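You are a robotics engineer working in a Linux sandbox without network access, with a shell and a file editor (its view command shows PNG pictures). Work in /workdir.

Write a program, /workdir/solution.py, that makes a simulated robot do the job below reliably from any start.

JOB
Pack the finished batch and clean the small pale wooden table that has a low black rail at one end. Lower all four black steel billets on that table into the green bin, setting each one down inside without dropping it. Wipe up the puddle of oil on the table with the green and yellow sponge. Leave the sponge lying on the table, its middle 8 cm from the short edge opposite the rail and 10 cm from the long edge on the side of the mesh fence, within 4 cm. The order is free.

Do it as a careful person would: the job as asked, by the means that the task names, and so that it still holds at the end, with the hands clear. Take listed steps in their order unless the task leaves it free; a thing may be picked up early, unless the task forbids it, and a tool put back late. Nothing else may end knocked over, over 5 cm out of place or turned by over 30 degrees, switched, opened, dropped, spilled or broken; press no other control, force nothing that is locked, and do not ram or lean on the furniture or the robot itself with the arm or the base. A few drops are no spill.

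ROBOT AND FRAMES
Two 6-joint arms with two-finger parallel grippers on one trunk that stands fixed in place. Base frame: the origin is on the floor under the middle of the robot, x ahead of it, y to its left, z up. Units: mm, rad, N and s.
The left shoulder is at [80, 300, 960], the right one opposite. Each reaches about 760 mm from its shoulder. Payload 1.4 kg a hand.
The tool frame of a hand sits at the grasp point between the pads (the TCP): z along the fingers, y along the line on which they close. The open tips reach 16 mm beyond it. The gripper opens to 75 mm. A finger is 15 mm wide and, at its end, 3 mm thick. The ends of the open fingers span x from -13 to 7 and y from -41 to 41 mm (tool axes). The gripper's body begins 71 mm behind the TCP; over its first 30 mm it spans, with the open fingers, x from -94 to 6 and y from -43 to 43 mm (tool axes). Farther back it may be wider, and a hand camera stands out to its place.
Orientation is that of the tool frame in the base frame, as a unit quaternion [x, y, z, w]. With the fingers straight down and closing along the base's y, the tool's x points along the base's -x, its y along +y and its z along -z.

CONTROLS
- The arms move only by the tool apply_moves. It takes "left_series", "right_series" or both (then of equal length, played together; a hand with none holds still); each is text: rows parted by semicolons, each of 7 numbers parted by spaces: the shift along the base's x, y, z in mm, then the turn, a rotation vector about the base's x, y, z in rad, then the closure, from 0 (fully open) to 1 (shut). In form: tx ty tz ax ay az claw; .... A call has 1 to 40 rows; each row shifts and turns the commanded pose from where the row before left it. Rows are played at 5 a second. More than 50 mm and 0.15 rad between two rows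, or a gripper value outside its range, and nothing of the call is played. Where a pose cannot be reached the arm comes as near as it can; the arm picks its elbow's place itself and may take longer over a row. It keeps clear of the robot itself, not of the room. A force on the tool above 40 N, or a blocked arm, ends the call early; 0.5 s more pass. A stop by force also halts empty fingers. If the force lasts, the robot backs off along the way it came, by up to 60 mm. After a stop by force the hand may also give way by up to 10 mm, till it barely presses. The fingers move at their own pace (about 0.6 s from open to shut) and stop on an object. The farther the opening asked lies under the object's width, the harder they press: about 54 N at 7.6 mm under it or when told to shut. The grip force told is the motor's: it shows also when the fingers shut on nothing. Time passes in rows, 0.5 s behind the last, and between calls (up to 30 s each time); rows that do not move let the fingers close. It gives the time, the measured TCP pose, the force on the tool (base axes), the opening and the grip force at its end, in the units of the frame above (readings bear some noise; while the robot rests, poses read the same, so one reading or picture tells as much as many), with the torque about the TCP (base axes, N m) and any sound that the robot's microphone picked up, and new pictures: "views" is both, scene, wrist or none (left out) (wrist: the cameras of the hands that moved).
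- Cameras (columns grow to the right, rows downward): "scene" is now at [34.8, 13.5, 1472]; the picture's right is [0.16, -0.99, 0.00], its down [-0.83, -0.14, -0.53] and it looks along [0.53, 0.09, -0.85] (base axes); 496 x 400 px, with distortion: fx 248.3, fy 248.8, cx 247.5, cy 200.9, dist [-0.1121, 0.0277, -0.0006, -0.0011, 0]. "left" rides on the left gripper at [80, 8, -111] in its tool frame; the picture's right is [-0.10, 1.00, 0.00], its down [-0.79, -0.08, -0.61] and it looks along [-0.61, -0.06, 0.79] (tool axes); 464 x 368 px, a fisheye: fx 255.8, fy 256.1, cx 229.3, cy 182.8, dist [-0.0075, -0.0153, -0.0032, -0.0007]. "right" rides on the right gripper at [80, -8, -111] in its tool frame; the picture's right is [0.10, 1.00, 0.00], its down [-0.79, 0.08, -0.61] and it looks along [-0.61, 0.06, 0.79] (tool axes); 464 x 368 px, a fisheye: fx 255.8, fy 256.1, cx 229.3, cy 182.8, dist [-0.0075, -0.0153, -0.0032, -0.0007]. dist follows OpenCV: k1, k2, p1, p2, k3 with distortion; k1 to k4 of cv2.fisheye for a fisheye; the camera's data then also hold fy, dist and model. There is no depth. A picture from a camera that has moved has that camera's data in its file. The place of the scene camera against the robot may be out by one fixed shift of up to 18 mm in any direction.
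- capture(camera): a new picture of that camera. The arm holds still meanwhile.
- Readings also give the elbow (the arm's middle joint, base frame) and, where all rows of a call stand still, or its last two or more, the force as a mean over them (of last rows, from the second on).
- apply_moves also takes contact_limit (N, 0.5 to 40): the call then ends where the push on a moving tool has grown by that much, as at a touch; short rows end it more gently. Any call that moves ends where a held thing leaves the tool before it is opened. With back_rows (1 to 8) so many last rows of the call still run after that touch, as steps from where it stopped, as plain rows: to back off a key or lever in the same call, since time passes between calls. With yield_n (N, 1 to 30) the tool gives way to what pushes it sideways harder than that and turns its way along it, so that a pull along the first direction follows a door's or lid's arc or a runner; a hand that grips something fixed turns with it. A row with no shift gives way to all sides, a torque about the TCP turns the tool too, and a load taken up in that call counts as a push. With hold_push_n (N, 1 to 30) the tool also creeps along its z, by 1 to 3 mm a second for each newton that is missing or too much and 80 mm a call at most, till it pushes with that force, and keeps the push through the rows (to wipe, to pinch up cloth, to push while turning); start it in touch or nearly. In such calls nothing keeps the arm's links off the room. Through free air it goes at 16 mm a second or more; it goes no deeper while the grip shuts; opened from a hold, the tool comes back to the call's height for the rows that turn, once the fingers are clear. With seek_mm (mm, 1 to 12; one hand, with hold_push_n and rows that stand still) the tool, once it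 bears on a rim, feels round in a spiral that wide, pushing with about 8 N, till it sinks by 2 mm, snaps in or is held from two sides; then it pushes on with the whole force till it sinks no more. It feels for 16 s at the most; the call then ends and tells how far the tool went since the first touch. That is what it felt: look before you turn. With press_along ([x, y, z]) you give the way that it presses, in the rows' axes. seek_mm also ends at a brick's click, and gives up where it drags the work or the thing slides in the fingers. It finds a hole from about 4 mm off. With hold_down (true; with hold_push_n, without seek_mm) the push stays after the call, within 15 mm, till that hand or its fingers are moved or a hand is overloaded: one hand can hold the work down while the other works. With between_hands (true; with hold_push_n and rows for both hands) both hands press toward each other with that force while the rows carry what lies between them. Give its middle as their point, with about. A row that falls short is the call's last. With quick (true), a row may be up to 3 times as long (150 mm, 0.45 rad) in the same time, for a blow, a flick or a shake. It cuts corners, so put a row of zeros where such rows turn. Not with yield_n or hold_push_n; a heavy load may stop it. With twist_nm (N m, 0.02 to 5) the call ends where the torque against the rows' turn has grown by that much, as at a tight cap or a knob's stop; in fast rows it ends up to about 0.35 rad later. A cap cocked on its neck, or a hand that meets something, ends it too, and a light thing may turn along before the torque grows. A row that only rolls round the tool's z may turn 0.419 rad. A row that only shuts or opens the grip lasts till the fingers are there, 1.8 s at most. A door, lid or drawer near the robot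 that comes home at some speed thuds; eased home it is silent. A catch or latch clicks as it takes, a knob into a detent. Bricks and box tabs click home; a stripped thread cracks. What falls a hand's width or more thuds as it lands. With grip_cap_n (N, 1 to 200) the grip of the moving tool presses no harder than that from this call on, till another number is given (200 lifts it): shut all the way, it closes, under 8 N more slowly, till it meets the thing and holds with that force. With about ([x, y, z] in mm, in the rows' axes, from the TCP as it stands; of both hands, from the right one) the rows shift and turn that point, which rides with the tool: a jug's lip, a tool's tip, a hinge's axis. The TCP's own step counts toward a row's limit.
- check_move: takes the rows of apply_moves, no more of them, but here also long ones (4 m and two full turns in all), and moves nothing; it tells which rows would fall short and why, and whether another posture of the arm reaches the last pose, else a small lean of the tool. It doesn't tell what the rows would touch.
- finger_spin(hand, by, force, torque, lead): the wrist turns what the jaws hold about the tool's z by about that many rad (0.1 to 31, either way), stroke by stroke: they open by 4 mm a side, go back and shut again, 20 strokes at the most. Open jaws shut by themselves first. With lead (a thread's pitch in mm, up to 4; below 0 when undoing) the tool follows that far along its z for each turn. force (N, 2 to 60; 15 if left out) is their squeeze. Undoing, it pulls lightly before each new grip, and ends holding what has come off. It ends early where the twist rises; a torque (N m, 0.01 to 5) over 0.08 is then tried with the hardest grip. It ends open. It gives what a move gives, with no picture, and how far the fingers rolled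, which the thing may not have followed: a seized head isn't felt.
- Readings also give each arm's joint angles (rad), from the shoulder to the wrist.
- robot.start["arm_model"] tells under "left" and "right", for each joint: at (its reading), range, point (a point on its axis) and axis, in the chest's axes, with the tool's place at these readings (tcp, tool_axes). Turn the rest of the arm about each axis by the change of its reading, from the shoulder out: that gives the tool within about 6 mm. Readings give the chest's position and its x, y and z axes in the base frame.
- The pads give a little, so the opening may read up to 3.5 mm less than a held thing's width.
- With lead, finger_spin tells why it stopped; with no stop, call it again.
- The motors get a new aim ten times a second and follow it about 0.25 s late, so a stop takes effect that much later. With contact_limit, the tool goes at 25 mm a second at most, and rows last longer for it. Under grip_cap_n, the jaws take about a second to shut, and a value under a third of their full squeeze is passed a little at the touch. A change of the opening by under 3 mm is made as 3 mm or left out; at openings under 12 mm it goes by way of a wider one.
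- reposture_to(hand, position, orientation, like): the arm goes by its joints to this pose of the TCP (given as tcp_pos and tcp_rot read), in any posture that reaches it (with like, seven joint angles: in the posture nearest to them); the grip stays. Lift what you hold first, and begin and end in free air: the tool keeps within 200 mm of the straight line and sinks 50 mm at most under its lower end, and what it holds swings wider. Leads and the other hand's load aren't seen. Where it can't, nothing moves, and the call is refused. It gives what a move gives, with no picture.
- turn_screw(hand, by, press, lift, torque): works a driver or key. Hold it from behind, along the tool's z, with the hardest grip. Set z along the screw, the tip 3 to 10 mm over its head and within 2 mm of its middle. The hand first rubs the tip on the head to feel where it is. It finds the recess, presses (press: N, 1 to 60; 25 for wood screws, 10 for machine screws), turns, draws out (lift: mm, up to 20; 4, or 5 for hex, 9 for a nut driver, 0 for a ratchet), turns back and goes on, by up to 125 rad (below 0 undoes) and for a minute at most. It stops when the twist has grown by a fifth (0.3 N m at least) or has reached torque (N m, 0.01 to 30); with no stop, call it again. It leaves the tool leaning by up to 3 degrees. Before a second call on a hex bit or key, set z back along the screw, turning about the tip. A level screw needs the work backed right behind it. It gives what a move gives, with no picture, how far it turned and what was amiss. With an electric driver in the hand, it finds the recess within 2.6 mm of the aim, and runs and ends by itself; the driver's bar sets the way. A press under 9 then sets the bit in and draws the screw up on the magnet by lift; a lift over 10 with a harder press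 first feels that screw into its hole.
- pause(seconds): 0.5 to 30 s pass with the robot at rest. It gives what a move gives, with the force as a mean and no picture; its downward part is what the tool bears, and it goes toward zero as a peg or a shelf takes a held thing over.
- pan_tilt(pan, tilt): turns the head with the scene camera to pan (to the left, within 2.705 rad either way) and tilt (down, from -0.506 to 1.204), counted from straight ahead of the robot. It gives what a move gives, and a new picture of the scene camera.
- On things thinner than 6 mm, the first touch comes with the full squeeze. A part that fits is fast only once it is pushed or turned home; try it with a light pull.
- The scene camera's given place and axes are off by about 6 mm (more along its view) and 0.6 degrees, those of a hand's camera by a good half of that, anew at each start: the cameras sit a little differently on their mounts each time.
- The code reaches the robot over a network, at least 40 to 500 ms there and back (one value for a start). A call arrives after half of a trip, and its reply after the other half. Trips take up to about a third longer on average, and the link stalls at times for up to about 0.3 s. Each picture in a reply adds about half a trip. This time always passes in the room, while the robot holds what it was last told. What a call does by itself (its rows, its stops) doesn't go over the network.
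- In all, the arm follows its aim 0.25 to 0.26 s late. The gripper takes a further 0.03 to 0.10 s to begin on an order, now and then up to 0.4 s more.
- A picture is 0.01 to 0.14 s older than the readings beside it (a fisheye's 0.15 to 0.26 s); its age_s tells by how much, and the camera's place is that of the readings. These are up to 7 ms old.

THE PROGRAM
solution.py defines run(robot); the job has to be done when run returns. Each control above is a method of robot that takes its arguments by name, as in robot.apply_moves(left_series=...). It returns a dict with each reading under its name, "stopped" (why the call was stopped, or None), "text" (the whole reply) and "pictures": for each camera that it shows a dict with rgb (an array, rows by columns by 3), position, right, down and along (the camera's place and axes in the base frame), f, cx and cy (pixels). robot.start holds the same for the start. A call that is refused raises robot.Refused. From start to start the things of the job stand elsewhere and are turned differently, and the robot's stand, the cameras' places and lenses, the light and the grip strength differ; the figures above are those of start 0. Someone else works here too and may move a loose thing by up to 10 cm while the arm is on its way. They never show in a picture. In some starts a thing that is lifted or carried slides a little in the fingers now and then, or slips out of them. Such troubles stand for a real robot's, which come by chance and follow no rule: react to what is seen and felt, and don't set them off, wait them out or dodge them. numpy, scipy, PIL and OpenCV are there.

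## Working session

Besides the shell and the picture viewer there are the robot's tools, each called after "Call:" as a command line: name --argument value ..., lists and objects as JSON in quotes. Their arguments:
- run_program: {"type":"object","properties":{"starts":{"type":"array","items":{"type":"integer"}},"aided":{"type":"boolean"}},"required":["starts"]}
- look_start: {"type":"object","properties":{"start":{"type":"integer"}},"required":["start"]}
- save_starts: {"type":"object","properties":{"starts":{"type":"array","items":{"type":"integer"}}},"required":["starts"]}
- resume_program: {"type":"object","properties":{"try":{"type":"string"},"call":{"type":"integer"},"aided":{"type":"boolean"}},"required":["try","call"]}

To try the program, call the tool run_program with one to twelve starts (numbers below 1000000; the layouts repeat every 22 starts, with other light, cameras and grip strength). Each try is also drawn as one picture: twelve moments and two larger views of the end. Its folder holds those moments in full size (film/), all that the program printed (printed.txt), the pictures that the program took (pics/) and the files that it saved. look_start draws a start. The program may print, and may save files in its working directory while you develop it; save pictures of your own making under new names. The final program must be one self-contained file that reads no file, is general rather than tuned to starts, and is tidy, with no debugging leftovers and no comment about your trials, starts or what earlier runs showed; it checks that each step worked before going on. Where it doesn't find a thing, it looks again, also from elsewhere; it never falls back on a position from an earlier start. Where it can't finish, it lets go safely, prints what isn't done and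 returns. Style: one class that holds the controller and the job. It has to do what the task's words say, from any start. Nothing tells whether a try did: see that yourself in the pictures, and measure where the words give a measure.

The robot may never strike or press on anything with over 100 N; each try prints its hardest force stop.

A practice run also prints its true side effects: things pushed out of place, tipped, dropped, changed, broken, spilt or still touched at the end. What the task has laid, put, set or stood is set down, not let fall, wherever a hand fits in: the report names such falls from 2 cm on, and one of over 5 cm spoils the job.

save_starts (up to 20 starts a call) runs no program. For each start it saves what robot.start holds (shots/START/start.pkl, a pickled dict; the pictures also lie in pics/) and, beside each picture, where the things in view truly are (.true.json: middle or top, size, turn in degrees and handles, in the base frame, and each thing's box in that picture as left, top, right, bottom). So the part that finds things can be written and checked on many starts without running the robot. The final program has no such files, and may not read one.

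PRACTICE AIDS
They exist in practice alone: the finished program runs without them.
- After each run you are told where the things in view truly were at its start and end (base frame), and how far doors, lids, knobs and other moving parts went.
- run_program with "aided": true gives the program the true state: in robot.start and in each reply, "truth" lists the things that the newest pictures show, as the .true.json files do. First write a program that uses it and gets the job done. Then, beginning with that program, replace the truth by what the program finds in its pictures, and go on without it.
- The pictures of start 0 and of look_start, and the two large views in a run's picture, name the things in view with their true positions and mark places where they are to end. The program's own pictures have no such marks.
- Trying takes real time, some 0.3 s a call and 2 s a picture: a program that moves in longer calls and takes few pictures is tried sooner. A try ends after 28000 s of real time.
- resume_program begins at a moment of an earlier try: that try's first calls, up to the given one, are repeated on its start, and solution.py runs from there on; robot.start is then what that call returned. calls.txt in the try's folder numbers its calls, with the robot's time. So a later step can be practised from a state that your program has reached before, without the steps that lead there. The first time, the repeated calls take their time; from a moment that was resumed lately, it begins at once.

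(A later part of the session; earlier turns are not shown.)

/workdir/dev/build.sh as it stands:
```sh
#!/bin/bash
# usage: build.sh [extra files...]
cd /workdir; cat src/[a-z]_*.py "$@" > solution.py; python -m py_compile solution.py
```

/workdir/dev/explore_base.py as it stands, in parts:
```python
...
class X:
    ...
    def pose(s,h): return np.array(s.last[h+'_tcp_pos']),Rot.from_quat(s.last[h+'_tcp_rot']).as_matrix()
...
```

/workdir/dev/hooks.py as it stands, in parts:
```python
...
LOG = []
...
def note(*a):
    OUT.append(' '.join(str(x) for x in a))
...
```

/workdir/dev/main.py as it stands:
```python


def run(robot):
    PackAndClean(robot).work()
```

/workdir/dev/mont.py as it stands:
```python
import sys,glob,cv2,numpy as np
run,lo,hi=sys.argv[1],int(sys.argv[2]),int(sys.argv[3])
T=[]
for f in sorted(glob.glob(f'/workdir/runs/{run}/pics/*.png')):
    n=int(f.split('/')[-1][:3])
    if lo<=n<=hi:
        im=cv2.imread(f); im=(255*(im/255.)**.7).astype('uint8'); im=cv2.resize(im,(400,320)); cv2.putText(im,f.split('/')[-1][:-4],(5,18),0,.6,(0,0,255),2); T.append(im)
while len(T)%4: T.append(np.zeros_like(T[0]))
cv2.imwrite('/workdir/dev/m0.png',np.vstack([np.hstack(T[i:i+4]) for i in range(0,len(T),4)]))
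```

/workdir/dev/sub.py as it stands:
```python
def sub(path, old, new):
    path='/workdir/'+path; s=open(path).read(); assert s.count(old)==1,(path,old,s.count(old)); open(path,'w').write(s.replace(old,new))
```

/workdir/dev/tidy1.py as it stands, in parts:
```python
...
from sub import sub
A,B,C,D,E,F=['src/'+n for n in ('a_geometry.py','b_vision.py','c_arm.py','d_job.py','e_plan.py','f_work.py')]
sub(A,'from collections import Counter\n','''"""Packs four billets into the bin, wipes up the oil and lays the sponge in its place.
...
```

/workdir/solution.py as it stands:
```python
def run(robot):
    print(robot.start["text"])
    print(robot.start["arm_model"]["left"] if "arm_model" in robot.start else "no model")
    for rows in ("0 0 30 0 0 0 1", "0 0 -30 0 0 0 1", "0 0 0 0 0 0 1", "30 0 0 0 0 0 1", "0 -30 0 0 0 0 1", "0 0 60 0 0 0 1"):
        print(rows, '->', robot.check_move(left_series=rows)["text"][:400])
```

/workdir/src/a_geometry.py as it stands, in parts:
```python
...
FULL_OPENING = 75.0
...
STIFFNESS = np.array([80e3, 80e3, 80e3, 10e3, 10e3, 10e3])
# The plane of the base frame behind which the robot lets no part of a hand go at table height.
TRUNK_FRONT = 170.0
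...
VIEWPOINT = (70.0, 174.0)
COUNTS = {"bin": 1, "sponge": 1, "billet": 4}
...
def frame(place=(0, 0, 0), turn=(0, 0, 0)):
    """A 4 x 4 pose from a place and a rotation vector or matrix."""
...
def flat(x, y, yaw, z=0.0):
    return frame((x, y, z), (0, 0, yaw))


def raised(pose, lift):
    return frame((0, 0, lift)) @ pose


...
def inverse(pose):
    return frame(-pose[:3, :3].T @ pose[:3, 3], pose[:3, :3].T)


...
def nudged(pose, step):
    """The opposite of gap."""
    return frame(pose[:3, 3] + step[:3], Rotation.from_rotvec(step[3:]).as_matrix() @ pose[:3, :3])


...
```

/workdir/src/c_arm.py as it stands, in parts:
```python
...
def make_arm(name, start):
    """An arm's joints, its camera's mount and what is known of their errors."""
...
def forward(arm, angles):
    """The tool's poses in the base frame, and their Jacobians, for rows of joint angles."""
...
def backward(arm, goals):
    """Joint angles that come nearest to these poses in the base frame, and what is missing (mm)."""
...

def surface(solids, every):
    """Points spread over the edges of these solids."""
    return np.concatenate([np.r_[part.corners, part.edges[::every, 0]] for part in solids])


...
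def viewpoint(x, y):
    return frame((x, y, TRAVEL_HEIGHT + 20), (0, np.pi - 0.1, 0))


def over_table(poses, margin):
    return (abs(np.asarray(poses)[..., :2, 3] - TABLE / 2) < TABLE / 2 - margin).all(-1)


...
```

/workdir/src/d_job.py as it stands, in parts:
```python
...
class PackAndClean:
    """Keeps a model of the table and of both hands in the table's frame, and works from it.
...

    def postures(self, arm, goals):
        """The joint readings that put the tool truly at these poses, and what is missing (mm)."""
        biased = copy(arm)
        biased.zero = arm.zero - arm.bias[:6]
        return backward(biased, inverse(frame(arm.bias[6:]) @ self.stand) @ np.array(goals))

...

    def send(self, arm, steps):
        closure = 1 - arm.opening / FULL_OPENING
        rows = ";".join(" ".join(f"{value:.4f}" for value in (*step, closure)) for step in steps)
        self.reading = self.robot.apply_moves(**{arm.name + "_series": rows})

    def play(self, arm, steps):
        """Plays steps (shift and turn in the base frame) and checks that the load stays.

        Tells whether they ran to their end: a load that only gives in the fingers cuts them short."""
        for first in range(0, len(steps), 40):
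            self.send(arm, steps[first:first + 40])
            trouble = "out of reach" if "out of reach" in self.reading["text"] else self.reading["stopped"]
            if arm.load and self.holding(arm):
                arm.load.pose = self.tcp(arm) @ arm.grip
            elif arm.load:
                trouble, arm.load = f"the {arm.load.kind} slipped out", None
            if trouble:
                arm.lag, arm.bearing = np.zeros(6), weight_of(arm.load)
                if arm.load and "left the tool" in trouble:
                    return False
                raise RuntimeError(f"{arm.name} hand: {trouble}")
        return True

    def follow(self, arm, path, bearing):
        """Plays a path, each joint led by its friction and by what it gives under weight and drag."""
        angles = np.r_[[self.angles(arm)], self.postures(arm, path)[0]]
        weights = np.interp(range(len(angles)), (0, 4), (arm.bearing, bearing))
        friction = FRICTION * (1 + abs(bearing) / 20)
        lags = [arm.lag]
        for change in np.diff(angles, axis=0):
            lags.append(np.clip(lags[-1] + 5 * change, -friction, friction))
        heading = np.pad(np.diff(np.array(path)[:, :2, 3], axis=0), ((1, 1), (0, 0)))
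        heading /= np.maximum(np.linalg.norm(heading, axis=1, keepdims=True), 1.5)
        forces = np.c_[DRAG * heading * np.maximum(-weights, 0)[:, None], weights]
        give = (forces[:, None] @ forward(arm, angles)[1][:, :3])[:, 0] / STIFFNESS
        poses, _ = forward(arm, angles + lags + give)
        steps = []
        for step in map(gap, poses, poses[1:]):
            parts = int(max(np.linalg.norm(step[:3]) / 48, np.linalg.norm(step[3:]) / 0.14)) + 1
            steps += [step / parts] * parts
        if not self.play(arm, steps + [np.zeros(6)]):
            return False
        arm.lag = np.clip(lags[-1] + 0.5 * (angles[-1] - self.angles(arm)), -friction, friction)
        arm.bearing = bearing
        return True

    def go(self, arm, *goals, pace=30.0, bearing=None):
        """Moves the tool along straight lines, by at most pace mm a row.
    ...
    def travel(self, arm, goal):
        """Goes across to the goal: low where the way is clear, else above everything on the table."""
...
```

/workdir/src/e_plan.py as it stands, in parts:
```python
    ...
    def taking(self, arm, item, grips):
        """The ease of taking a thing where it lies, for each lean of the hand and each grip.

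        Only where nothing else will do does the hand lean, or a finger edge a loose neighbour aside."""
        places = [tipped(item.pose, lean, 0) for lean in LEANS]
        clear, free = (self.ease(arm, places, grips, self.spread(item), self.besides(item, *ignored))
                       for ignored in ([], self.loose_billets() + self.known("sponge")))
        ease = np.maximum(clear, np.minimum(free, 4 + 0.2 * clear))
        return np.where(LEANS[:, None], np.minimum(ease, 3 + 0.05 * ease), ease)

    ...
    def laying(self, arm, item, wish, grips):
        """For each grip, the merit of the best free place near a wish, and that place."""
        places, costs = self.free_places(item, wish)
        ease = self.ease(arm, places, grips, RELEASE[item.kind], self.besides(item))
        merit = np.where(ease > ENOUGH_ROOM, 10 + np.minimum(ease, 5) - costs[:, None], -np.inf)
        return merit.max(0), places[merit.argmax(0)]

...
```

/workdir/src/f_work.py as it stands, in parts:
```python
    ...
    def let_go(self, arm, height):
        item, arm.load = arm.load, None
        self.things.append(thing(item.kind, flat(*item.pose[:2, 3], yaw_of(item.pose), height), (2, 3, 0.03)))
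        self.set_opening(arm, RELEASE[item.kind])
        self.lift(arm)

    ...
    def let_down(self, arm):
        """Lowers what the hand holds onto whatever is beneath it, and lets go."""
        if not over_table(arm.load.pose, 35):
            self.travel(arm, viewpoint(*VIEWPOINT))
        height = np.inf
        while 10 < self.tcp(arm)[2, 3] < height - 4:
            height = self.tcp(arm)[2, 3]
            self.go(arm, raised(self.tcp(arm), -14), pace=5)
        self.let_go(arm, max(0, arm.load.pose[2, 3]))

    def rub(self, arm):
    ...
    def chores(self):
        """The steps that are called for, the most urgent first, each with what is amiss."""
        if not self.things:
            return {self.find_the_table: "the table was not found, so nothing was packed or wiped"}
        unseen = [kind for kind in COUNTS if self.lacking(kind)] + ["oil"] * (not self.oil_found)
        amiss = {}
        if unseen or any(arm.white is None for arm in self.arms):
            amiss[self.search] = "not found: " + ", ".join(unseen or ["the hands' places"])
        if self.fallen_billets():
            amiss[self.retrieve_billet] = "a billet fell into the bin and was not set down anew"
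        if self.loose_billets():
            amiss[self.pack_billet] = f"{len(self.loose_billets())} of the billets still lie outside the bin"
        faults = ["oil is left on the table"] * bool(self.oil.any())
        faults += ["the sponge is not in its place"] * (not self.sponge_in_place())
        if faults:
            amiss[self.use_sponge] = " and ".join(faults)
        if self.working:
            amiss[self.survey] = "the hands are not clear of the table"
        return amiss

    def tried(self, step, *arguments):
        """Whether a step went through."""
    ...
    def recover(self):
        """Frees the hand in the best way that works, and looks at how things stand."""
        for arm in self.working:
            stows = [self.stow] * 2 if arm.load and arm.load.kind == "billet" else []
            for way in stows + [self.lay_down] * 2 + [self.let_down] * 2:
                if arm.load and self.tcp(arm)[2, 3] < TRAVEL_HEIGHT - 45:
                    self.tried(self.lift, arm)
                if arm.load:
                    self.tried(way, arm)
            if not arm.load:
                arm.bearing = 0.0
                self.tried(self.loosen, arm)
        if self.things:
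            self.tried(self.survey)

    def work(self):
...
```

Call:
resume_program --try "026_start120" --call 137

```text
start 120: the program ran to its end; ended at 240 s after 6 calls; force stops 0; side effects: billet is still touched; sponge was laid on the spill, not wiped over it; picture: runs/027_start120/film.png
truly, at the start (base frame, mm): ground steel billet middle [319.0, -117.0, 736.0], turned 90.0 degrees; pass bin middle [530.0, 80.0, 782.0], turned 90.0 degrees; ground steel billet middle [321.0, -41.0, 736.0], turned 90.0 degrees; ground steel billet middle [316.0, 36.0, 736.0], turned 90.0 degrees; ground steel billet middle [306.0, 143.0, 736.0], turned 90.0 degrees; sponge middle [460.0, -110.0, 736.0]; billet table top [455.0, -12.0, 720.0], turned 90.0 degrees; short T-handle hex key middle [631.0, -458.0, 902.0], turned 125.0 degrees; bent T-handle hex key middle [687.0, -460.0, 872.0], turned 110.0 degrees; crumpled white rag middle [608.0, -525.0, 1040.0], its own corners [[645.0, -573.0, 1012.0], [654.0, -511.0, 1016.0], [584.0, -498.0, 1012.0], [573.0, -541.0, 1018.0]], 43% lying open; spare clamp jaw middle [581.0, -472.0, 1141.0], turned 88.0 degrees; long T-handle hex key middle [759.0, -453.0, 827.0], turned 102.0 degrees; spare clamp jaw middle [611.0, -515.0, 1156.0], turned 98.0 degrees; spare clamp jaw middle [592.0, -560.0, 1152.0], turned 125.0 degrees
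truly, at the end (base frame, mm): ground steel billet middle [583.0, 45.0, 740.0], turned 90.0 degrees; pass bin middle [530.0, 80.0, 782.0], turned 90.0 degrees; ground steel billet middle [586.0, 115.0, 740.0], turned 90.0 degrees; ground steel billet middle [316.0, 36.0, 736.0], turned 90.0 degrees; ground steel billet middle [489.0, 100.0, 862.0], turned 90.0 degrees; sponge middle [460.0, -110.0, 736.0]; billet table top [455.0, -12.0, 720.0], turned 90.0 degrees; short T-handle hex key middle [631.0, -458.0, 902.0], turned 125.0 degrees; crumpled white rag middle [608.0, -525.0, 1040.0], its own corners [[645.0, -573.0, 1012.0], [654.0, -511.0, 1016.0], [584.0, -498.0, 1012.0], [573.0, -541.0, 1018.0]], 43% lying open; spare clamp jaw middle [581.0, -472.0, 1141.0], turned 88.0 degrees; bent T-handle hex key middle [687.0, -460.0, 872.0], turned 110.0 degrees; spare clamp jaw middle [611.0, -515.0, 1156.0], turned 98.0 degrees; spare clamp jaw middle [592.0, -560.0, 1152.0], turned 125.0 degrees; flared steel billet middle [815.0, -130.0, 738.0], turned -173.0 degrees
left hand out of reach, approached as far as the arm can: row 4 (row 4: joint 4 at its end (1 is at the shoulder); short by 4.0 mm and 0.035 rad)
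right_tcp_pos: [322.5, -375.2, 933.2]
right_tcp_rot: [0.02, 1.0, -0.014, 0.01]
right_contact_force: [0.0, 0.0, 0.5]
right_ft_torque: [-0.02, 0.01, 0.03]
right_opening: 75.0
right_grasp_force: 0.0
right_joint angles: [-0.234, 0.159, 0.0, 1.838, 1.119, 1.593, -0.194]
right_elbow: [119.8, -314.0, 1221.1]
left joints allow a turn about the tool's z of: [0.175, -1.571]
chest position: [0.2, 0.1, 959.8]
chest axes: [[1.0, 0.0, -0.0001], [0.0, 1.0, 0.0], [0.0001, 0.0, 1.0]]
head pan, tilt: [0.0, 1.0]
{'at': [0.00524, 0.46373, 0.0, 1.62804, 1.04004, 1.56399, -0.00401], 'range': [[-2.58309, 3.01942], [-1.53589, 2.05949], [0.0, 0.0], [0.03491, 3.05433], [-1.53589, 1.53589], [0.03491, 3.10669], [-2.05949, 2.05949]], 'point': [[60.0, 300.0, -40.9], [80.0, 299.9, 0.0], [80.0, 299.9, 0.0], [198.1, 299.2, 236.1], [440.4, 298.0, 166.2], [480.7, 297.8, 92.6], [441.5, 297.7, 56.9]], 'axis': [[0.0, 0.0, -1.0], [0.0053, 1.0, 0.0], [0.0, 0.0, 0.0], [0.0053, 1.0, 0.0], [0.0053, 1.0, 0.0], [0.9999, -0.0053, 0.0097], [-0.0097, 0.0068, 0.9999]], 'slides': [False, False, False, False, False, False, False], 'tcp': [398.8, 297.3, -74.5], 'tool_axes': [[-0.9999, 0.0093, -0.0098], [0.0094, 0.9999, -0.0067], [0.0097, -0.0068, -0.9999]]}
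0 0 30 0 0 0 1 -> left hand would fall short: row 1 (row 1: joint 4 at its end (1 is at the shoulder); short by 27.0 mm and 0.0 rad; no clear posture reaches the last pose from here; it does with the tool turned by [-0.262, 0.0, -0.035] rad about the base axes)
0 0 -30 0 0 0 1 -> every row is in reach
0 0 0 0 0 0 1 -> every row is in reach
30 0 0 0 0 0 1 -> left hand would fall short: row 1 (row 1: joint 4 at its end (1 is at the shoulder); short by 27.0 mm and 0.0 rad; no clear posture reaches the last pose from here; it does with the tool turned by [-0.262, 0.0, -0.035] rad about the base axes)
0 -30 0 0 0 0 1 -> left hand would fall short: row 1 (row 1: joint 4 at its end (1 is at the shoulder); short by 26.0 mm and 0.0 rad; no clear posture reaches the last pose from here; it does with the tool turned by [-0.262, 0.0, -0.035] rad about the base axes)
0 0 60 0 0 0 1 -> left hand would fall short: row 1 (row 1: joint 4 at its end (1 is at the shoulder); short by 57.0 mm and 0.0 rad; no clear posture reaches the last pose from here; it does with the tool turned by [0.0, -0.262, -0.07] rad about the base axes)
```

```bash
cd /workdir && head -14 runs/027_start120/printed.txt | cut -c1-300
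```

```text
time: 238.8
left_tcp_pos: [491.9, 85.8, 879.1]
left_tcp_rot: [-0.003, 0.99, 0.091, 0.104]
left_contact_force: [-13.2, 9.0, -12.7]
left_ft_torque: [-0.64, -1.07, -0.01]
left_opening: 32.9
left_grasp_force: 56.1
left_joint angles: [0.508, 1.033, 0.0, 0.674, 1.34, 1.833, 0.499]
left_elbow: [276.2, 180.0, 1095.0]
left hand out of reach, approached as far as the arm can: row 4 (row 4: joint 4 at its end (1 is at the shoulder); short by 4.0 mm and 0.035 rad)
right_tcp_pos: [322.5, -375.2, 933.2]
right_tcp_rot: [0.02, 1.0, -0.014, 0.01]
right_contact_force: [0.0, 0.0, 0.5]
right_ft_torque: [-0.02, 0.01, 0.03]
```

```bash
cd /workdir && dev/build.sh dev/main.py && cat dev/lib.py | head -20; cat > dev/t40.py <<'EOF'
exec(open('/workdir/dev/lib.py').read())
import glob
for d in sorted(glob.glob('runs/02[134]_start*')):
    try: L=pickle.load(open(d+'/log.pkl','rb'))
    except Exception: continue
    st=L[0][2]; arms={n:make_arm(n,st) for n in ('left','right')}
    def meas(n,r): return frame(r[n+'_tcp_pos'],Rotation.from_quat(r[n+'_tcp_rot']).as_matrix())
    cmd={n:meas(n,st) for n in arms}; out=[]; oor=0; offs=[]
    for name,k,r in L[1:]:
        if name!='apply_moves': continue
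        n='left' if 'left_series' in k else 'right'; a=arms[n]
        rows=np.array([[float(v) for v in x.split()] for x in k[n+'_series'].split(';')])
        if r['stopped'] or 'out of reach' in r['text']:
            oor+='out of reach' in r['text']; break
        path=[]
        for s in rows: cmd[n]=nudged(cmd[n],s[:6]); path.append(cmd[n])
        q=np.array(r[n+'_joint angles'])[a.joints]
        fk=forward(a,q[None])[0][0]; corr=gap(meas(n,r),fk)
        b=copy(a); b.limits=a.limits.copy(); b.limits[2,0]=.26; b.limits[3,1]=2
        if q[2]<0.95:
            qc,miss=backward(b,np.array([nudged(p,corr) for p in path]))
            out.append((qc[:,2].min(),qc[:,3].max(),q[2],q[3],qc[-1,2],qc[-1,3],miss.max(),*(gap(meas(n,r),cmd[n])[:3])))
    out=np.array(out)
    if len(out):
        i=out[:,0].argmin(); np.set_printoptions(precision=2,suppress=True,linewidth=170)
        print(d[5:],'oor',oor,'n',len(out),out[i],'max wrist',out[:,1].max().round(2))
EOF
python dev/t40.py; awk '{printf "%s:%s%s ", $1, int($2), substr($4,1,1)}' runs/026_start153/calls.txt | cut -d' ' -f1-75; ls runs/026_start153/pics | grep scene.png
```

```text
import sys, pickle, json, glob
sys.path.insert(0,'/workdir/dev')
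from mont import mont
exec(''.join(open(f).read() for f in sorted(glob.glob('/workdir/src/[a-z]_*.py'))))
np.set_printoptions(precision=1,suppress=True,linewidth=170)
def draw(view,things,S=2,window=3,gamma=.6):
    im=(255*(view.lens['rgb'][...,::-1]/255.)**gamma).astype('uint8').copy()
    im[view.clear<.5]//=2
    im=cv2.resize(im,None,fx=S,fy=S,interpolation=cv2.INTER_CUBIC)
    e=outlines(view,things); m=match(view,e,window)
    for p,d in zip(e.pixel,m):
        c=(255,0,255) if np.isnan(d) else (0,0,255) if abs(d)<1.5 else (0,255,255)
        cv2.circle(im,tuple(np.int32(((p+.5)*S-.5)*8)),7,c,-1,cv2.LINE_AA,3)
    return im
def truth_things(T,origin,doubt=(.3,.3,.002)):
    out=[thing('table',np.eye(4),(0,0,0))]
    for o in T:
        k={'ground steel billet':'billet','pass bin':'bin','sponge':'sponge'}.get(o['name'])
        if k:
            c=np.array(o['centre'])-origin
1:2a 2:5a 3:6p 4:13a 5:14a 6:14c 7:16a 8:17a 9:17c 10:22a 11:27a 12:28a 13:28c 14:30a 15:31a 16:31c 17:37a 18:38a 19:38c 20:42a 21:42a 22:43c 23:45a 24:46a 25:46c 26:48a 27:50a 28:51a 29:51c 30:57a 31:58a 32:58c 33:63a 34:63a 35:64c 36:66a 37:67a 38:67c 39:70a 40:72a 41:73a 42:75a 43:77a 44:80a 45:81a 46:81c 47:89a 48:89a 49:90c 50:92a 51:95a 52:96a 53:96c 54:98a 55:99a 56:99c 57:102a 58:104a 59:106a 60:107a 61:107c 62:113a 63:114a 64:114c 65:117a 66:119a 67:120a 68:120c 69:123a 70:124a 71:124c 72:127a 73:129a 74:131a 75:133a
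000_scene.png
004_scene.png
148_scene.png
232_scene.pngTraceback (most recent call last):
  File "/workdir/dev/t40.py", line 1, in <module>
    exec(open('/workdir/dev/lib.py').read())
    ~~~~^^^^^^^^^^^^^^^^^^^^^^^^^^^^^^^^^^^^
  File "<string>", line 3, in <module>
  File "/workdir/dev/mont.py", line 2, in <module>
    run,lo,hi=sys.argv[1],int(sys.argv[2]),int(sys.argv[3])
              ~~~~~~~~^^^
IndexError: list index out of range
```

```bash
cd /workdir && mv dev/mont.py dev/mont2.py && cat > dev/mont.py <<'EOF'
import cv2, numpy as np
def mont(ims, out='/workdir/dev/m0.png', cols=4):
    ims=list(ims); h,w=ims[0].shape[:2]; ims=[cv2.resize(i,(w,h)) for i in ims]
    while len(ims)%cols: ims.append(np.zeros_like(ims[0]))
    cv2.imwrite(out,np.vstack([np.hstack(ims[i:i+cols]) for i in range(0,len(ims),cols)]))
EOF
python dev/t40.py; python dev/mont2.py 026_start153 126 150;  awk '{printf "%s:%s%s ", $1, int($2), substr($4,1,1)}' runs/026_start153/calls.txt | cut -d' ' -f100-130
```

```text
021_start22 oor 0 n 12 [  0.61   0.9    0.66   0.95   0.61   0.9    0.    16.74 -10.07  42.39] max wrist 1.44
021_start24 oor 0 n 26 [  0.5    1.12   0.56   1.02   0.5    0.97   0.    19.3  -11.05  41.25] max wrist 1.5
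021_start25 oor 0 n 20 [  0.5    0.95   0.55   0.97   0.5    0.93   0.    16.34 -10.84  55.24] max wrist 1.4
021_start26 oor 0 n 19 [  0.49   0.94   0.55   1.01   0.49   0.94   0.    22.38 -11.32  38.74] max wrist 1.46
021_start43 oor 1 n 15 [  0.56   0.9    0.62   0.67   0.56   0.59   0.    22.44 -10.92  62.3 ] max wrist 1.45
021_start6 oor 0 n 7 [ 0.52  1.06  0.55  1.1   0.52  1.06  0.   16.07  1.04 34.46] max wrist 1.41
023_start27 oor 0 n 15 [ 0.65  0.94  0.64  0.95  0.65  0.94  0.    1.52  2.95 12.53] max wrist 1.42
023_start28 oor 0 n 11 [ 0.63  1.14  0.66  0.94  0.63  0.88  0.   15.49 -9.4  42.21] max wrist 1.19
023_start29 oor 0 n 23 [ 0.52  1.1   0.54  1.03  0.52  0.95  0.   18.49 -9.87 39.86] max wrist 1.47
023_start30 oor 0 n 19 [ 0.56  1.49  0.62  1.45  0.56  1.49  0.    5.6   4.78 19.84] max wrist 1.49
023_start31 oor 0 n 10 [ 0.64  0.96  0.66  0.99  0.64  0.95  0.   15.36  0.7  42.67] max wrist 1.45
023_start32 oor 0 n 2 [ 0.88  1.33  0.9   1.32  0.88  1.33  0.   -0.36 -1.82 -3.63] max wrist 1.33
024_start33 oor 1 n 12 [ 0.56  1.    0.58  1.05  0.56  1.    0.   18.58  1.99 37.77] max wrist 1.47
024_start34 oor 0 n 76 [ 0.26  1.62  0.95  1.09  0.87  1.15  0.7  -0.75 -3.08  3.34] max wrist 1.62
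024_start35 oor 1 n 25 [ 0.64  1.46  0.65  1.45  0.64  1.46  0.62  0.89  2.49 -4.56] max wrist 1.46
024_start36 oor 0 n 23 [ 0.56  1.08  0.58  0.96  0.56  0.88  0.   18.62 -9.86 37.35] max wrist 1.49
024_start37 oor 0 n 10 [  0.64   1.11   0.68   0.96   0.64   0.9    0.    19.28 -10.81  40.26] max wrist 1.44
024_start38 oor 0 n 25 [ 0.51  1.44  0.53  1.09  0.51  1.04  0.   17.37  0.61 35.74] max wrist 1.49
100:172a 101:172c 102:175a 103:176a 104:178a 105:181a 106:183a 107:184a 108:184c 109:190a 110:191a 111:191c 112:194a 113:195a 114:195c 115:197a 116:198a 117:198c 118:200a 119:203a 120:204a 121:211a 122:211c 123:216a 124:217a 125:217c 126:220a 127:221a 128:221c 129:224a 130:225a
```

View /workdir/dev/m0.png

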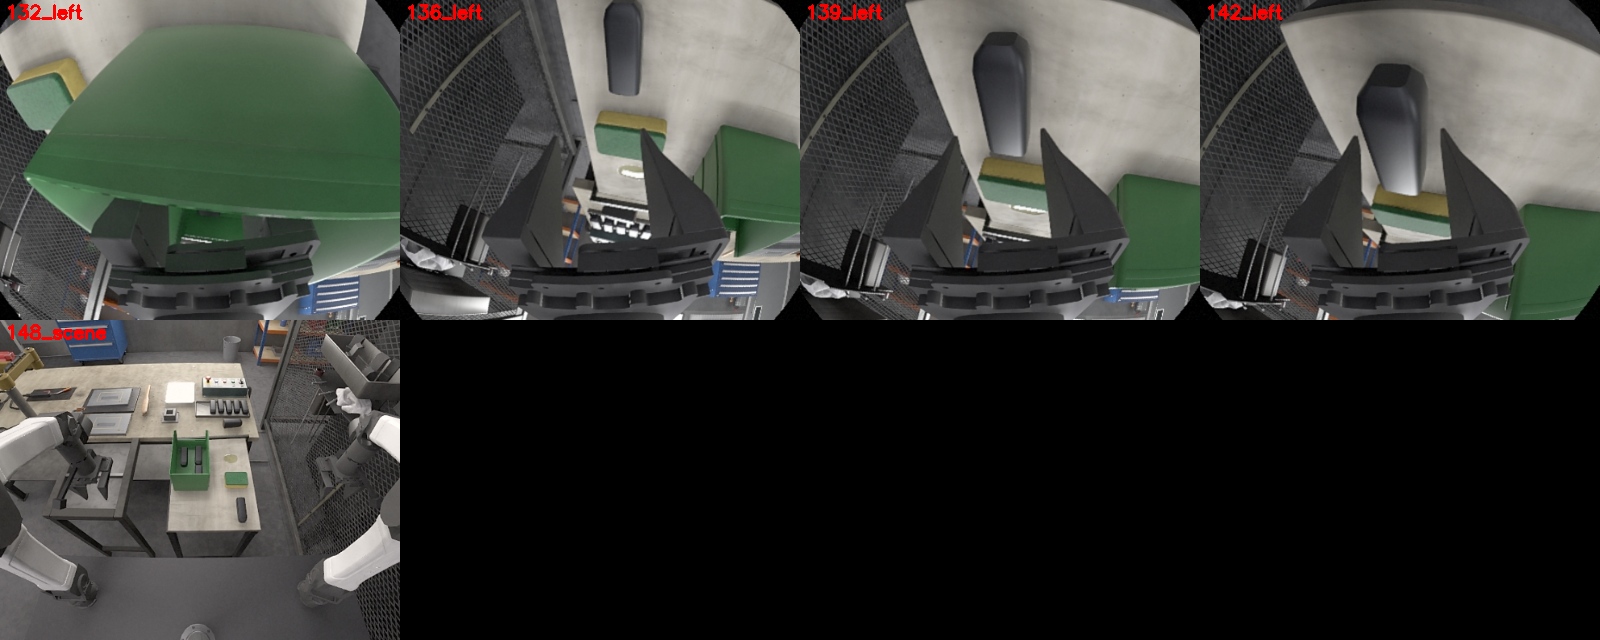

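```bash
cd /workdir && cat > dev/t41.py <<'EOF'
import pickle,glob,numpy as np
for d in sorted(glob.glob('runs/0[12]*_start*')):
    try: L=pickle.load(open(d+'/log.pkl','rb'))
    except Exception: continue
    for i,(name,k,r) in enumerate(L):
        if 'out of reach' in r.get('text',''):
            n='left' if 'left_series' in k else 'right'
            t=[l for l in r['text'].split('\n') if 'out of reach' in l][0]
            print(d[5:],i,'rows',k[n+'_series'].count(';')+1,'dt %.1f'%(r['time']-L[i-1][2]['time']),r['stopped'],t[t.find('row'):][:130],r[n+'_joint angles'],r[n+'_tcp_pos'],r[n+'_opening'])
EOF
python dev/t41.py | tail -20
cat > solution.py <<'EOF'
def run(robot):
    print([l for l in robot.start["text"].split("\n") if not l.startswith(("right", "chest", "head"))], robot.start["stopped"])
EOF
```

```text
015_start21 95 rows 26 dt 1.1 None row 1 (row 1: the arm would meet the other arm; short by 12.0 mm and 0.017 rad) [1.148, 1.108, 0.0, 1.154, 0.475, 2.253, 1.028] [355.5, -172.5, 750.7] 32.8
015_start21 96 rows 9 dt 0.8 None row 1 (row 1: the arm would meet the other arm; short by 9.0 mm and 0.017 rad) [1.148, 1.108, 0.0, 1.154, 0.476, 2.253, 1.028] [355.4, -172.3, 750.7] 32.8
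015_start21 97 rows 26 dt 1.1 None row 1 (row 1: the arm would meet the other arm; short by 12.0 mm and 0.017 rad) [1.148, 1.108, 0.0, 1.152, 0.476, 2.253, 1.028] [355.3, -172.2, 750.8] 32.8
015_start21 98 rows 9 dt 0.9 None row 1 (row 1: the arm would meet the other arm; short by 9.0 mm and 0.017 rad) [1.148, 1.108, 0.0, 1.152, 0.478, 2.253, 1.028] [355.2, -172.0, 750.8] 32.8
015_start21 99 rows 11 dt 0.9 None row 1 (row 1: the arm would meet the other arm; short by 12.0 mm and 0.017 rad) [1.148, 1.107, 0.0, 1.152, 0.48, 2.253, 1.028] [355.0, -172.0, 751.1] 32.8
015_start21 100 rows 9 dt 0.8 None row 1 (row 1: the arm would meet the other arm; short by 9.0 mm and 0.017 rad) [1.148, 1.107, 0.0, 1.152, 0.48, 2.253, 1.028] [354.9, -171.9, 751.1] 32.8
015_start21 101 rows 11 dt 1.0 None row 1 (row 1: the arm would meet the other arm; short by 12.0 mm and 0.017 rad) [1.148, 1.107, 0.0, 1.152, 0.482, 2.253, 1.028] [354.8, -171.9, 751.2] 32.8
015_start21 102 rows 9 dt 0.8 None row 1 (row 1: the arm would meet the other arm; short by 9.0 mm and 0.017 rad) [1.148, 1.107, 0.0, 1.152, 0.482, 2.251, 1.028] [354.8, -171.9, 751.2] 32.8
019_start22 240 rows 8 dt 1.0 None row 1 (row 1: the arm would meet the robot's body; short by 7.0 mm and 0.017 rad) [0.82, 0.278, 0.0, 2.375, 0.014, 1.946, 0.726] [316.7, -74.5, 797.6] 36.7
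021_start43 45 rows 4 dt 1.5 None row 1 (row 1: the arm can't take that pose from this posture; short by 0.0 mm and 0.052 rad) [0.469, 1.246, 0.0, 0.922, 0.195, 1.653, 0.524] [634.9, -1.0, 757.2] 44.8
024_start33 182 rows 5 dt 2.4 None row 1 (row 1: the arm can't take that pose from this posture; short by 0.0 mm and 0.07 rad) [0.464, 1.058, 0.0, 0.646, 1.429, 1.775, 0.452] [480.7, 105.9, 875.2] 74.9
024_start33 185 rows 17 dt 1.4 None row 1 (row 1: joint 4 at its end (1 is at the shoulder); short by 19.0 mm and 0.0 rad) [0.461, 1.068, 0.0, 0.529, 1.529, 1.778, 0.447] [480.6, 108.7, 899.5] 12.0
024_start35 160 rows 27 dt 1.7 None row 5 (row 5: joint 6 at its end (1 is at the shoulder); short by 7.0 mm and 0.087 rad) [0.583, 1.199, 0.0, 0.696, 1.361, 0.915, 2.049] [417.8, -95.1, 851.0] 53.7
024_start35 168 rows 25 dt 1.8 None row 4 (row 4: joint 6 at its end (1 is at the shoulder); short by 7.0 mm and 0.087 rad) [0.576, 1.216, 0.0, 0.707, 1.365, 0.88, 2.051] [415.8, -93.5, 845.4] 53.7
024_start35 351 rows 27 dt 2.0 None row 6 (row 6: joint 6 at its end (1 is at the shoulder); short by 7.0 mm and 0.087 rad) [0.574, 1.215, 0.0, 0.723, 1.346, 0.878, 2.053] [416.6, -92.8, 841.9] 53.7
024_start35 359 rows 25 dt 1.6 None row 4 (row 4: joint 6 at its end (1 is at the shoulder); short by 7.0 mm and 0.087 rad) [0.579, 1.243, 0.0, 0.674, 1.388, 0.88, 2.047] [413.8, -94.6, 840.8] 53.7
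024_start35 367 rows 25 dt 1.6 None row 4 (row 4: joint 6 at its end (1 is at the shoulder); short by 7.0 mm and 0.087 rad) [0.579, 1.218, 0.0, 0.707, 1.363, 0.881, 2.054] [414.6, -94.1, 844.3] 53.7
024_start35 375 rows 25 dt 1.6 None row 4 (row 4: joint 6 at its end (1 is at the shoulder); short by 7.0 mm and 0.087 rad) [0.576, 1.237, 0.0, 0.686, 1.377, 0.885, 2.051] [415.4, -92.7, 838.9] 53.7
024_start35 383 rows 25 dt 1.6 None row 4 (row 4: joint 6 at its end (1 is at the shoulder); short by 7.0 mm and 0.087 rad) [0.576, 1.223, 0.0, 0.698, 1.37, 0.881, 2.046] [415.7, -92.6, 843.1] 53.7
024_start35 391 rows 25 dt 1.5 None row 4 (row 4: joint 6 at its end (1 is at the shoulder); short by 7.0 mm and 0.087 rad) [0.578, 1.225, 0.0, 0.693, 1.372, 0.885, 2.051] [415.8, -93.1, 843.1] 53.7
```

Call:
resume_program --try "026_start153" --call 119

```text
start 153: the program ran to its end; ended at 203 s after 0 calls; force stops 0; side effects: sponge was laid on the spill, not wiped over it; picture: runs/028_start153/film.png
truly, at the start (base frame, mm): ground steel billet middle [369.0, -167.0, 736.0], turned 90.0 degrees; pass bin middle [580.0, 30.0, 782.0], turned 90.0 degrees; ground steel billet middle [371.0, -91.0, 736.0], turned 90.0 degrees; ground steel billet middle [366.0, -14.0, 736.0], turned 90.0 degrees; ground steel billet middle [356.0, 93.0, 736.0], turned 90.0 degrees; sponge middle [510.0, -160.0, 736.0]; billet table top [505.0, -62.0, 720.0], turned 90.0 degrees; short T-handle hex key middle [681.0, -508.0, 902.0], turned 125.0 degrees; spare clamp jaw middle [631.0, -522.0, 1141.0], turned 88.0 degrees; crumpled white rag middle [658.0, -575.0, 1040.0], its own corners [[695.0, -623.0, 1012.0], [704.0, -561.0, 1016.0], [634.0, -548.0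, 1012.0], [623.0, -591.0, 1018.0]], 43% lying open; bent T-handle hex key middle [737.0, -510.0, 872.0], turned 110.0 degrees
truly, at the end (base frame, mm): ground steel billet middle [369.0, -167.0, 736.0], turned 90.0 degrees; pass bin middle [580.0, 30.0, 782.0], turned 90.0 degrees; ground steel billet middle [631.0, 63.0, 740.0], turned 91.0 degrees; ground steel billet middle [638.0, -2.0, 740.0], turned 89.0 degrees; ground steel billet middle [526.0, -2.0, 740.0], turned 90.0 degrees; sponge middle [510.0, -160.0, 736.0]; short T-handle hex key middle [681.0, -508.0, 902.0], turned 125.0 degrees; spare clamp jaw middle [631.0, -522.0, 1141.0], turned 88.0 degrees; crumpled white rag middle [658.0, -575.0, 1040.0], its own corners [[695.0, -623.0, 1012.0], [704.0, -561.0, 1016.0], [634.0, -548.0, 1012.0], [623.0, -591.0, 1018.0]], 43% lying open; spare clamp jaw middle [661.0, -565.0, 1156.0], turned 98.0 degrees; spare clamp jaw middle [642.0, -610.0, 1152.0], turned 125.0 degrees; bent T-handle hex key middle [737.0, -510.0, 872.0], turned 110.0 degrees
['time: 203.2', 'left_tcp_pos: [363.2, -173.5, 754.4]', 'left_tcp_rot: [-0.029, 0.972, -0.16, 0.172]', 'left_contact_force: [0.3, -0.6, 0.0]', 'left_mean force: [0.26, -0.11, 0.02]', 'left_ft_torque: [-0.01, -0.01, 0.0]', 'left_opening: 48.7', 'left_grasp_force: 0.1', 'left_joint angles: [0.969, 1.042, 0.0, 1.222, 0.417, 1.684, 1.004]', 'left_elbow: [199.9, 95.0, 1092.8]', "left joints allow a turn about the tool's z of: [3.142, -1.047]"] None
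```

```bash
cd /workdir && cp -r src dev/bak/src_025 && cat > dev/ed2.py <<'EOF'
import sys; sys.path.insert(0,'/workdir/dev')
from sub import sub
A,B,C,D,E,F=['src/'+n for n in ('a_geometry.py','b_vision.py','c_arm.py','d_job.py','e_plan.py','f_work.py')]
sub(A,'''# The plane of the base frame behind''','''# How much farther (rad) the joints keep from their ends each time that a move proves out of reach.
JOINT_RESERVES = (0.0, 0.06, 0.12, 0.2)
# The plane of the base frame behind''')
sub(D,'''    def postures(self, arm, goals):
        """The joint readings that put the tool truly at these poses, and what is missing (mm)."""
        biased = copy(arm)
        biased.zero = arm.zero - arm.bias[:6]
''','''    def postures(self, arm, goals, reserve=0.0):
        """The joint readings that put the tool truly at these poses, and what is missing (mm)."""
        biased = copy(arm)
        biased.zero, biased.limits = arm.zero - arm.bias[:6], arm.limits + (reserve, -reserve)
''')
sub(D,'''    def send(self, arm, steps):
        closure = 1 - arm.opening / FULL_OPENING
        rows = ";".join(" ".join(f"{value:.4f}" for value in (*step, closure)) for step in steps)
        self.reading = self.robot.apply_moves(**{arm.name + "_series": rows})
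''','''    def in_reach(self, arm, steps):
        merged = np.add.reduceat(steps, range(0, len(steps), (len(steps) - 1) // 40 + 1))
        return "fall short" not in self.robot.check_move(**series(arm, merged))["text"]

    def send(self, arm, steps):
        self.reading = self.robot.apply_moves(**series(arm, steps))
''')
sub(C,'''def surface(solids, every):''','''def series(arm, steps):
    """Steps (shift and turn in the base frame) with the arm's opening, as the robot takes them."""
    closure = 1 - arm.opening / FULL_OPENING
    rows = (" ".join(f"{value:.4f}" for value in (*step, closure)) for step in steps)
    return {arm.name + "_series": ";".join(rows)}


def surface(solids, every):''')
sub(D,'''"""Plays steps (shift and turn in the base frame) and checks that the load stays.''','''"""Plays steps and checks that the load stays.''')
sub(D,'''    def follow(self, arm, path, bearing):
        """Plays a path, each joint led by its friction and by what it gives under weight and drag."""
        angles = np.r_[[self.angles(arm)], self.postures(arm, path)[0]]
''','''    def course(self, arm, path, bearing, reserve):
        """The steps along a path, each joint led by its friction and by what it gives under weight and drag."""
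        angles = np.r_[[self.angles(arm)], self.postures(arm, path, reserve)[0]]
''')
sub(D,'''        if not self.play(arm, steps + [np.zeros(6)]):
            return False
        arm.lag = np.clip(lags[-1] + 0.5 * (angles[-1] - self.angles(arm)), -friction, friction)
        arm.bearing = bearing
        return True
''','''        return Record(steps=steps + [np.zeros(6)], end=angles[-1], lag=lags[-1], friction=friction)

    def follow(self, arm, path, bearing):
        """Plays a path, or one as close to it as the joints allow; tells whether it ran to its end."""
        for reserve in JOINT_RESERVES:
            course = self.course(arm, path, bearing, reserve)
            if self.in_reach(arm, course.steps):
                break
        if not self.play(arm, course.steps):
            return False
        lag = course.lag + 0.5 * (course.end - self.angles(arm))
        arm.lag, arm.bearing = np.clip(lag, -course.friction, course.friction), bearing
        return True
''')
sub(D,'''"""The steps along a path, each joint led by its friction and by what it gives under weight and drag."""''',
 '''"""The steps along a path, each joint led by its friction and by its give under weight and drag."""''')
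sub(E,'np.minimum(ease, 3 + 0.05 * ease)','np.minimum(ease, 2.55 + 0.01 * ease)')
sub(F,'''        """Lowers what the hand holds onto whatever is beneath it, and lets go."""
        if not over_table(arm.load.pose, 35):
            self.travel(arm, viewpoint(*VIEWPOINT))
''','''        """Lowers what the hand holds to a free place on the table by feel alone, and lets go."""
        _, (place,) = self.laying(arm, arm.load, flat(*VIEWPOINT, 0), arm.grip[None])
        self.travel(arm, raised(place @ inverse(arm.grip), 40))
''')
sub(F,'''        self.let_go(arm, max(0, arm.load.pose[2, 3]))
''','''        self.let_go(arm, 0.0)
''')
sub(F,'''        unseen = [kind for kind in COUNTS''','''        if any(arm.load for arm in self.arms):
            return {self.recover: "the work was broken off, since a held thing cannot be set down safely"}
        unseen = [kind for kind in COUNTS''')
sub(F,'''        if self.things:
            self.tried(self.survey)
''','''        if self.things and not any(arm.load for arm in self.arms):
            self.tried(self.survey)
''')
EOF
python dev/ed2.py && cat >> dev/hooks.py <<'EOF'
_reach=PackAndClean.in_reach
def in_reach(self,arm,steps):
    ok=_reach(self,arm,steps)
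    if not ok: note('   ?? check',self.robot.n,LOG[-1][2]['text'][:170])
    return ok
PackAndClean.in_reach=in_reach
EOF
dev/build.sh dev/hooks.py dev/e8.py && awk 'length>110 {print FILENAME":"FNR": "length}' src/*.py
```

```text
(no output)
```

Call:
run_program --starts '[113,120,153]' --aided true

```text
start 113: the program ran to its end; ended at 544 s after 347 calls; force stops 0; side effects: none; picture: runs/029_start113/film.png
truly, at the start (base frame, mm): ground steel billet middle [319.0, -117.0, 736.0], turned 90.0 degrees; pass bin middle [530.0, 80.0, 782.0], turned 90.0 degrees; ground steel billet middle [321.0, -41.0, 736.0], turned 90.0 degrees; ground steel billet middle [316.0, 36.0, 736.0], turned 90.0 degrees; ground steel billet middle [306.0, 143.0, 736.0], turned 90.0 degrees; sponge middle [460.0, -110.0, 736.0]; billet table top [455.0, -12.0, 720.0], turned 90.0 degrees; short T-handle hex key middle [631.0, -458.0, 902.0], turned 125.0 degrees; bent T-handle hex key middle [687.0, -460.0, 872.0], turned 110.0 degrees; crumpled white rag middle [608.0, -525.0, 1040.0], its own corners [[645.0, -573.0, 1012.0], [654.0, -511.0, 1016.0], [584.0, -498.0, 1012.0], [573.0, -541.0, 1018.0]], 43% lying open; long T-handle hex key middle [759.0, -453.0, 827.0], turned 102.0 degrees
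truly, at the end (base frame, mm): ground steel billet middle [478.0, 48.0, 740.0], turned 90.0 degrees; pass bin middle [530.0, 80.0, 782.0], turned 90.0 degrees; ground steel billet middle [584.0, 109.0, 740.0], turned 90.0 degrees; ground steel billet middle [581.0, 43.0, 740.0], turned -90.0 degrees; ground steel billet middle [478.0, 110.0, 740.0], turned 89.0 degrees; sponge middle [322.0, -82.0, 736.0]; billet table top [455.0, -12.0, 720.0], turned 90.0 degrees; short T-handle hex key middle [631.0, -458.0, 902.0], turned 125.0 degrees; crumpled white rag middle [608.0, -525.0, 1040.0], its own corners [[645.0, -573.0, 1012.0], [654.0, -511.0, 1016.0], [584.0, -498.0, 1012.0], [573.0, -541.0, 1018.0]], 43% lying open; spare clamp jaw middle [581.0, -472.0, 1141.0], turned 88.0 degrees; bent T-handle hex key middle [687.0, -460.0, 872.0], turned 110.0 degrees; spare clamp jaw middle [611.0, -515.0, 1156.0], turned 98.0 degrees; spare clamp jaw middle [592.0, -560.0, 1152.0], turned 125.0 degrees

start 120: the program ran to its end; ended at 523 s after 380 calls; force stops 0; side effects: none; picture: runs/029_start120/film.png
truly, at the start (base frame, mm): ground steel billet middle [319.0, -117.0, 736.0], turned 90.0 degrees; pass bin middle [530.0, 80.0, 782.0], turned 90.0 degrees; ground steel billet middle [321.0, -41.0, 736.0], turned 90.0 degrees; ground steel billet middle [316.0, 36.0, 736.0], turned 90.0 degrees; ground steel billet middle [306.0, 143.0, 736.0], turned 90.0 degrees; sponge middle [460.0, -110.0, 736.0]; billet table top [455.0, -12.0, 720.0], turned 90.0 degrees; short T-handle hex key middle [631.0, -458.0, 902.0], turned 125.0 degrees; bent T-handle hex key middle [687.0, -460.0, 872.0], turned 110.0 degrees; crumpled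 white rag middle [608.0, -525.0, 1040.0], its own corners [[645.0, -573.0, 1012.0], [654.0, -511.0, 1016.0], [584.0, -498.0, 1012.0], [573.0, -541.0, 1018.0]], 43% lying open; spare clamp jaw middle [581.0, -472.0, 1141.0], turned 88.0 degrees; long T-handle hex key middle [759.0, -453.0, 827.0], turned 102.0 degrees; spare clamp jaw middle [611.0, -515.0, 1156.0], turned 98.0 degrees; spare clamp jaw middle [592.0, -560.0, 1152.0], turned 125.0 degrees
truly, at the end (base frame, mm): ground steel billet middle [476.0, 48.0, 740.0], turned 90.0 degrees; pass bin middle [530.0, 80.0, 782.0], turned 90.0 degrees; ground steel billet middle [582.0, 51.0, 740.0], turned 90.0 degrees; ground steel billet middle [581.0, 113.0, 740.0], turned 89.0 degrees; ground steel billet middle [477.0, 114.0, 740.0], turned 90.0 degrees; sponge middle [324.0, -82.0, 736.0]; billet table top [455.0, -12.0, 720.0], turned 90.0 degrees; short T-handle hex key middle [631.0, -458.0, 902.0], turned 125.0 degrees; crumpled white rag middle [608.0, -525.0, 1040.0], its own corners [[645.0, -573.0, 1012.0], [654.0, -511.0, 1016.0], [584.0, -498.0, 1012.0], [573.0, -541.0, 1018.0]], 43% lying open; spare clamp jaw middle [581.0, -472.0, 1141.0], turned 88.0 degrees; bent T-handle hex key middle [687.0, -460.0, 872.0], turned 110.0 degrees; spare clamp jaw middle [611.0, -515.0, 1156.0], turned 98.0 degrees; spare clamp jaw middle [592.0, -560.0, 1152.0], turned 125.0 degrees
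Setback: the billet is no longer where it was.

start 153: the program ran to its end; ended at 343 s after 262 calls; force stops 0; side effects: none; picture: runs/029_start153/film.png
truly, at the start (base frame, mm): ground steel billet middle [369.0, -167.0, 736.0], turned 90.0 degrees; pass bin middle [580.0, 30.0, 782.0], turned 90.0 degrees; ground steel billet middle [371.0, -91.0, 736.0], turned 90.0 degrees; ground steel billet middle [366.0, -14.0, 736.0], turned 90.0 degrees; ground steel billet middle [356.0, 93.0, 736.0], turned 90.0 degrees; sponge middle [510.0, -160.0, 736.0]; billet table top [505.0, -62.0, 720.0], turned 90.0 degrees; short T-handle hex key middle [681.0, -508.0, 902.0], turned 125.0 degrees; spare clamp jaw middle [631.0, -522.0, 1141.0], turned 88.0 degrees; crumpled white rag middle [658.0, -575.0, 1040.0], its own corners [[695.0, -623.0, 1012.0], [704.0, -561.0, 1016.0], [634.0, -548.0, 1012.0], [623.0, -591.0, 1018.0]], 43% lying open; bent T-handle hex key middle [737.0, -510.0, 872.0], turned 110.0 degrees
truly, at the end (base frame, mm): ground steel billet middle [530.0, 65.0, 740.0], turned 90.0 degrees; pass bin middle [580.0, 31.0, 782.0], turned 90.0 degrees; ground steel billet middle [630.0, 63.0, 740.0], turned 91.0 degrees; ground steel billet middle [633.0, 0.0, 740.0], turned 88.0 degrees; ground steel billet middle [526.0, -2.0, 740.0], turned 90.0 degrees; sponge middle [373.0, -133.0, 736.0]; billet table top [505.0, -62.0, 720.0], turned 90.0 degrees; short T-handle hex key middle [681.0, -508.0, 902.0], turned 125.0 degrees; spare clamp jaw middle [631.0, -522.0, 1141.0], turned 88.0 degrees; crumpled white rag middle [658.0, -575.0, 1040.0], its own corners [[695.0, -623.0, 1012.0], [704.0, -561.0,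 1016.0], [634.0, -548.0, 1012.0], [623.0, -591.0, 1018.0]], 43% lying open; spare clamp jaw middle [661.0, -565.0, 1156.0], turned 98.0 degrees; spare clamp jaw middle [642.0, -610.0, 1152.0], turned 125.0 degrees; bent T-handle hex key middle [737.0, -510.0, 872.0], turned 110.0 degrees
```

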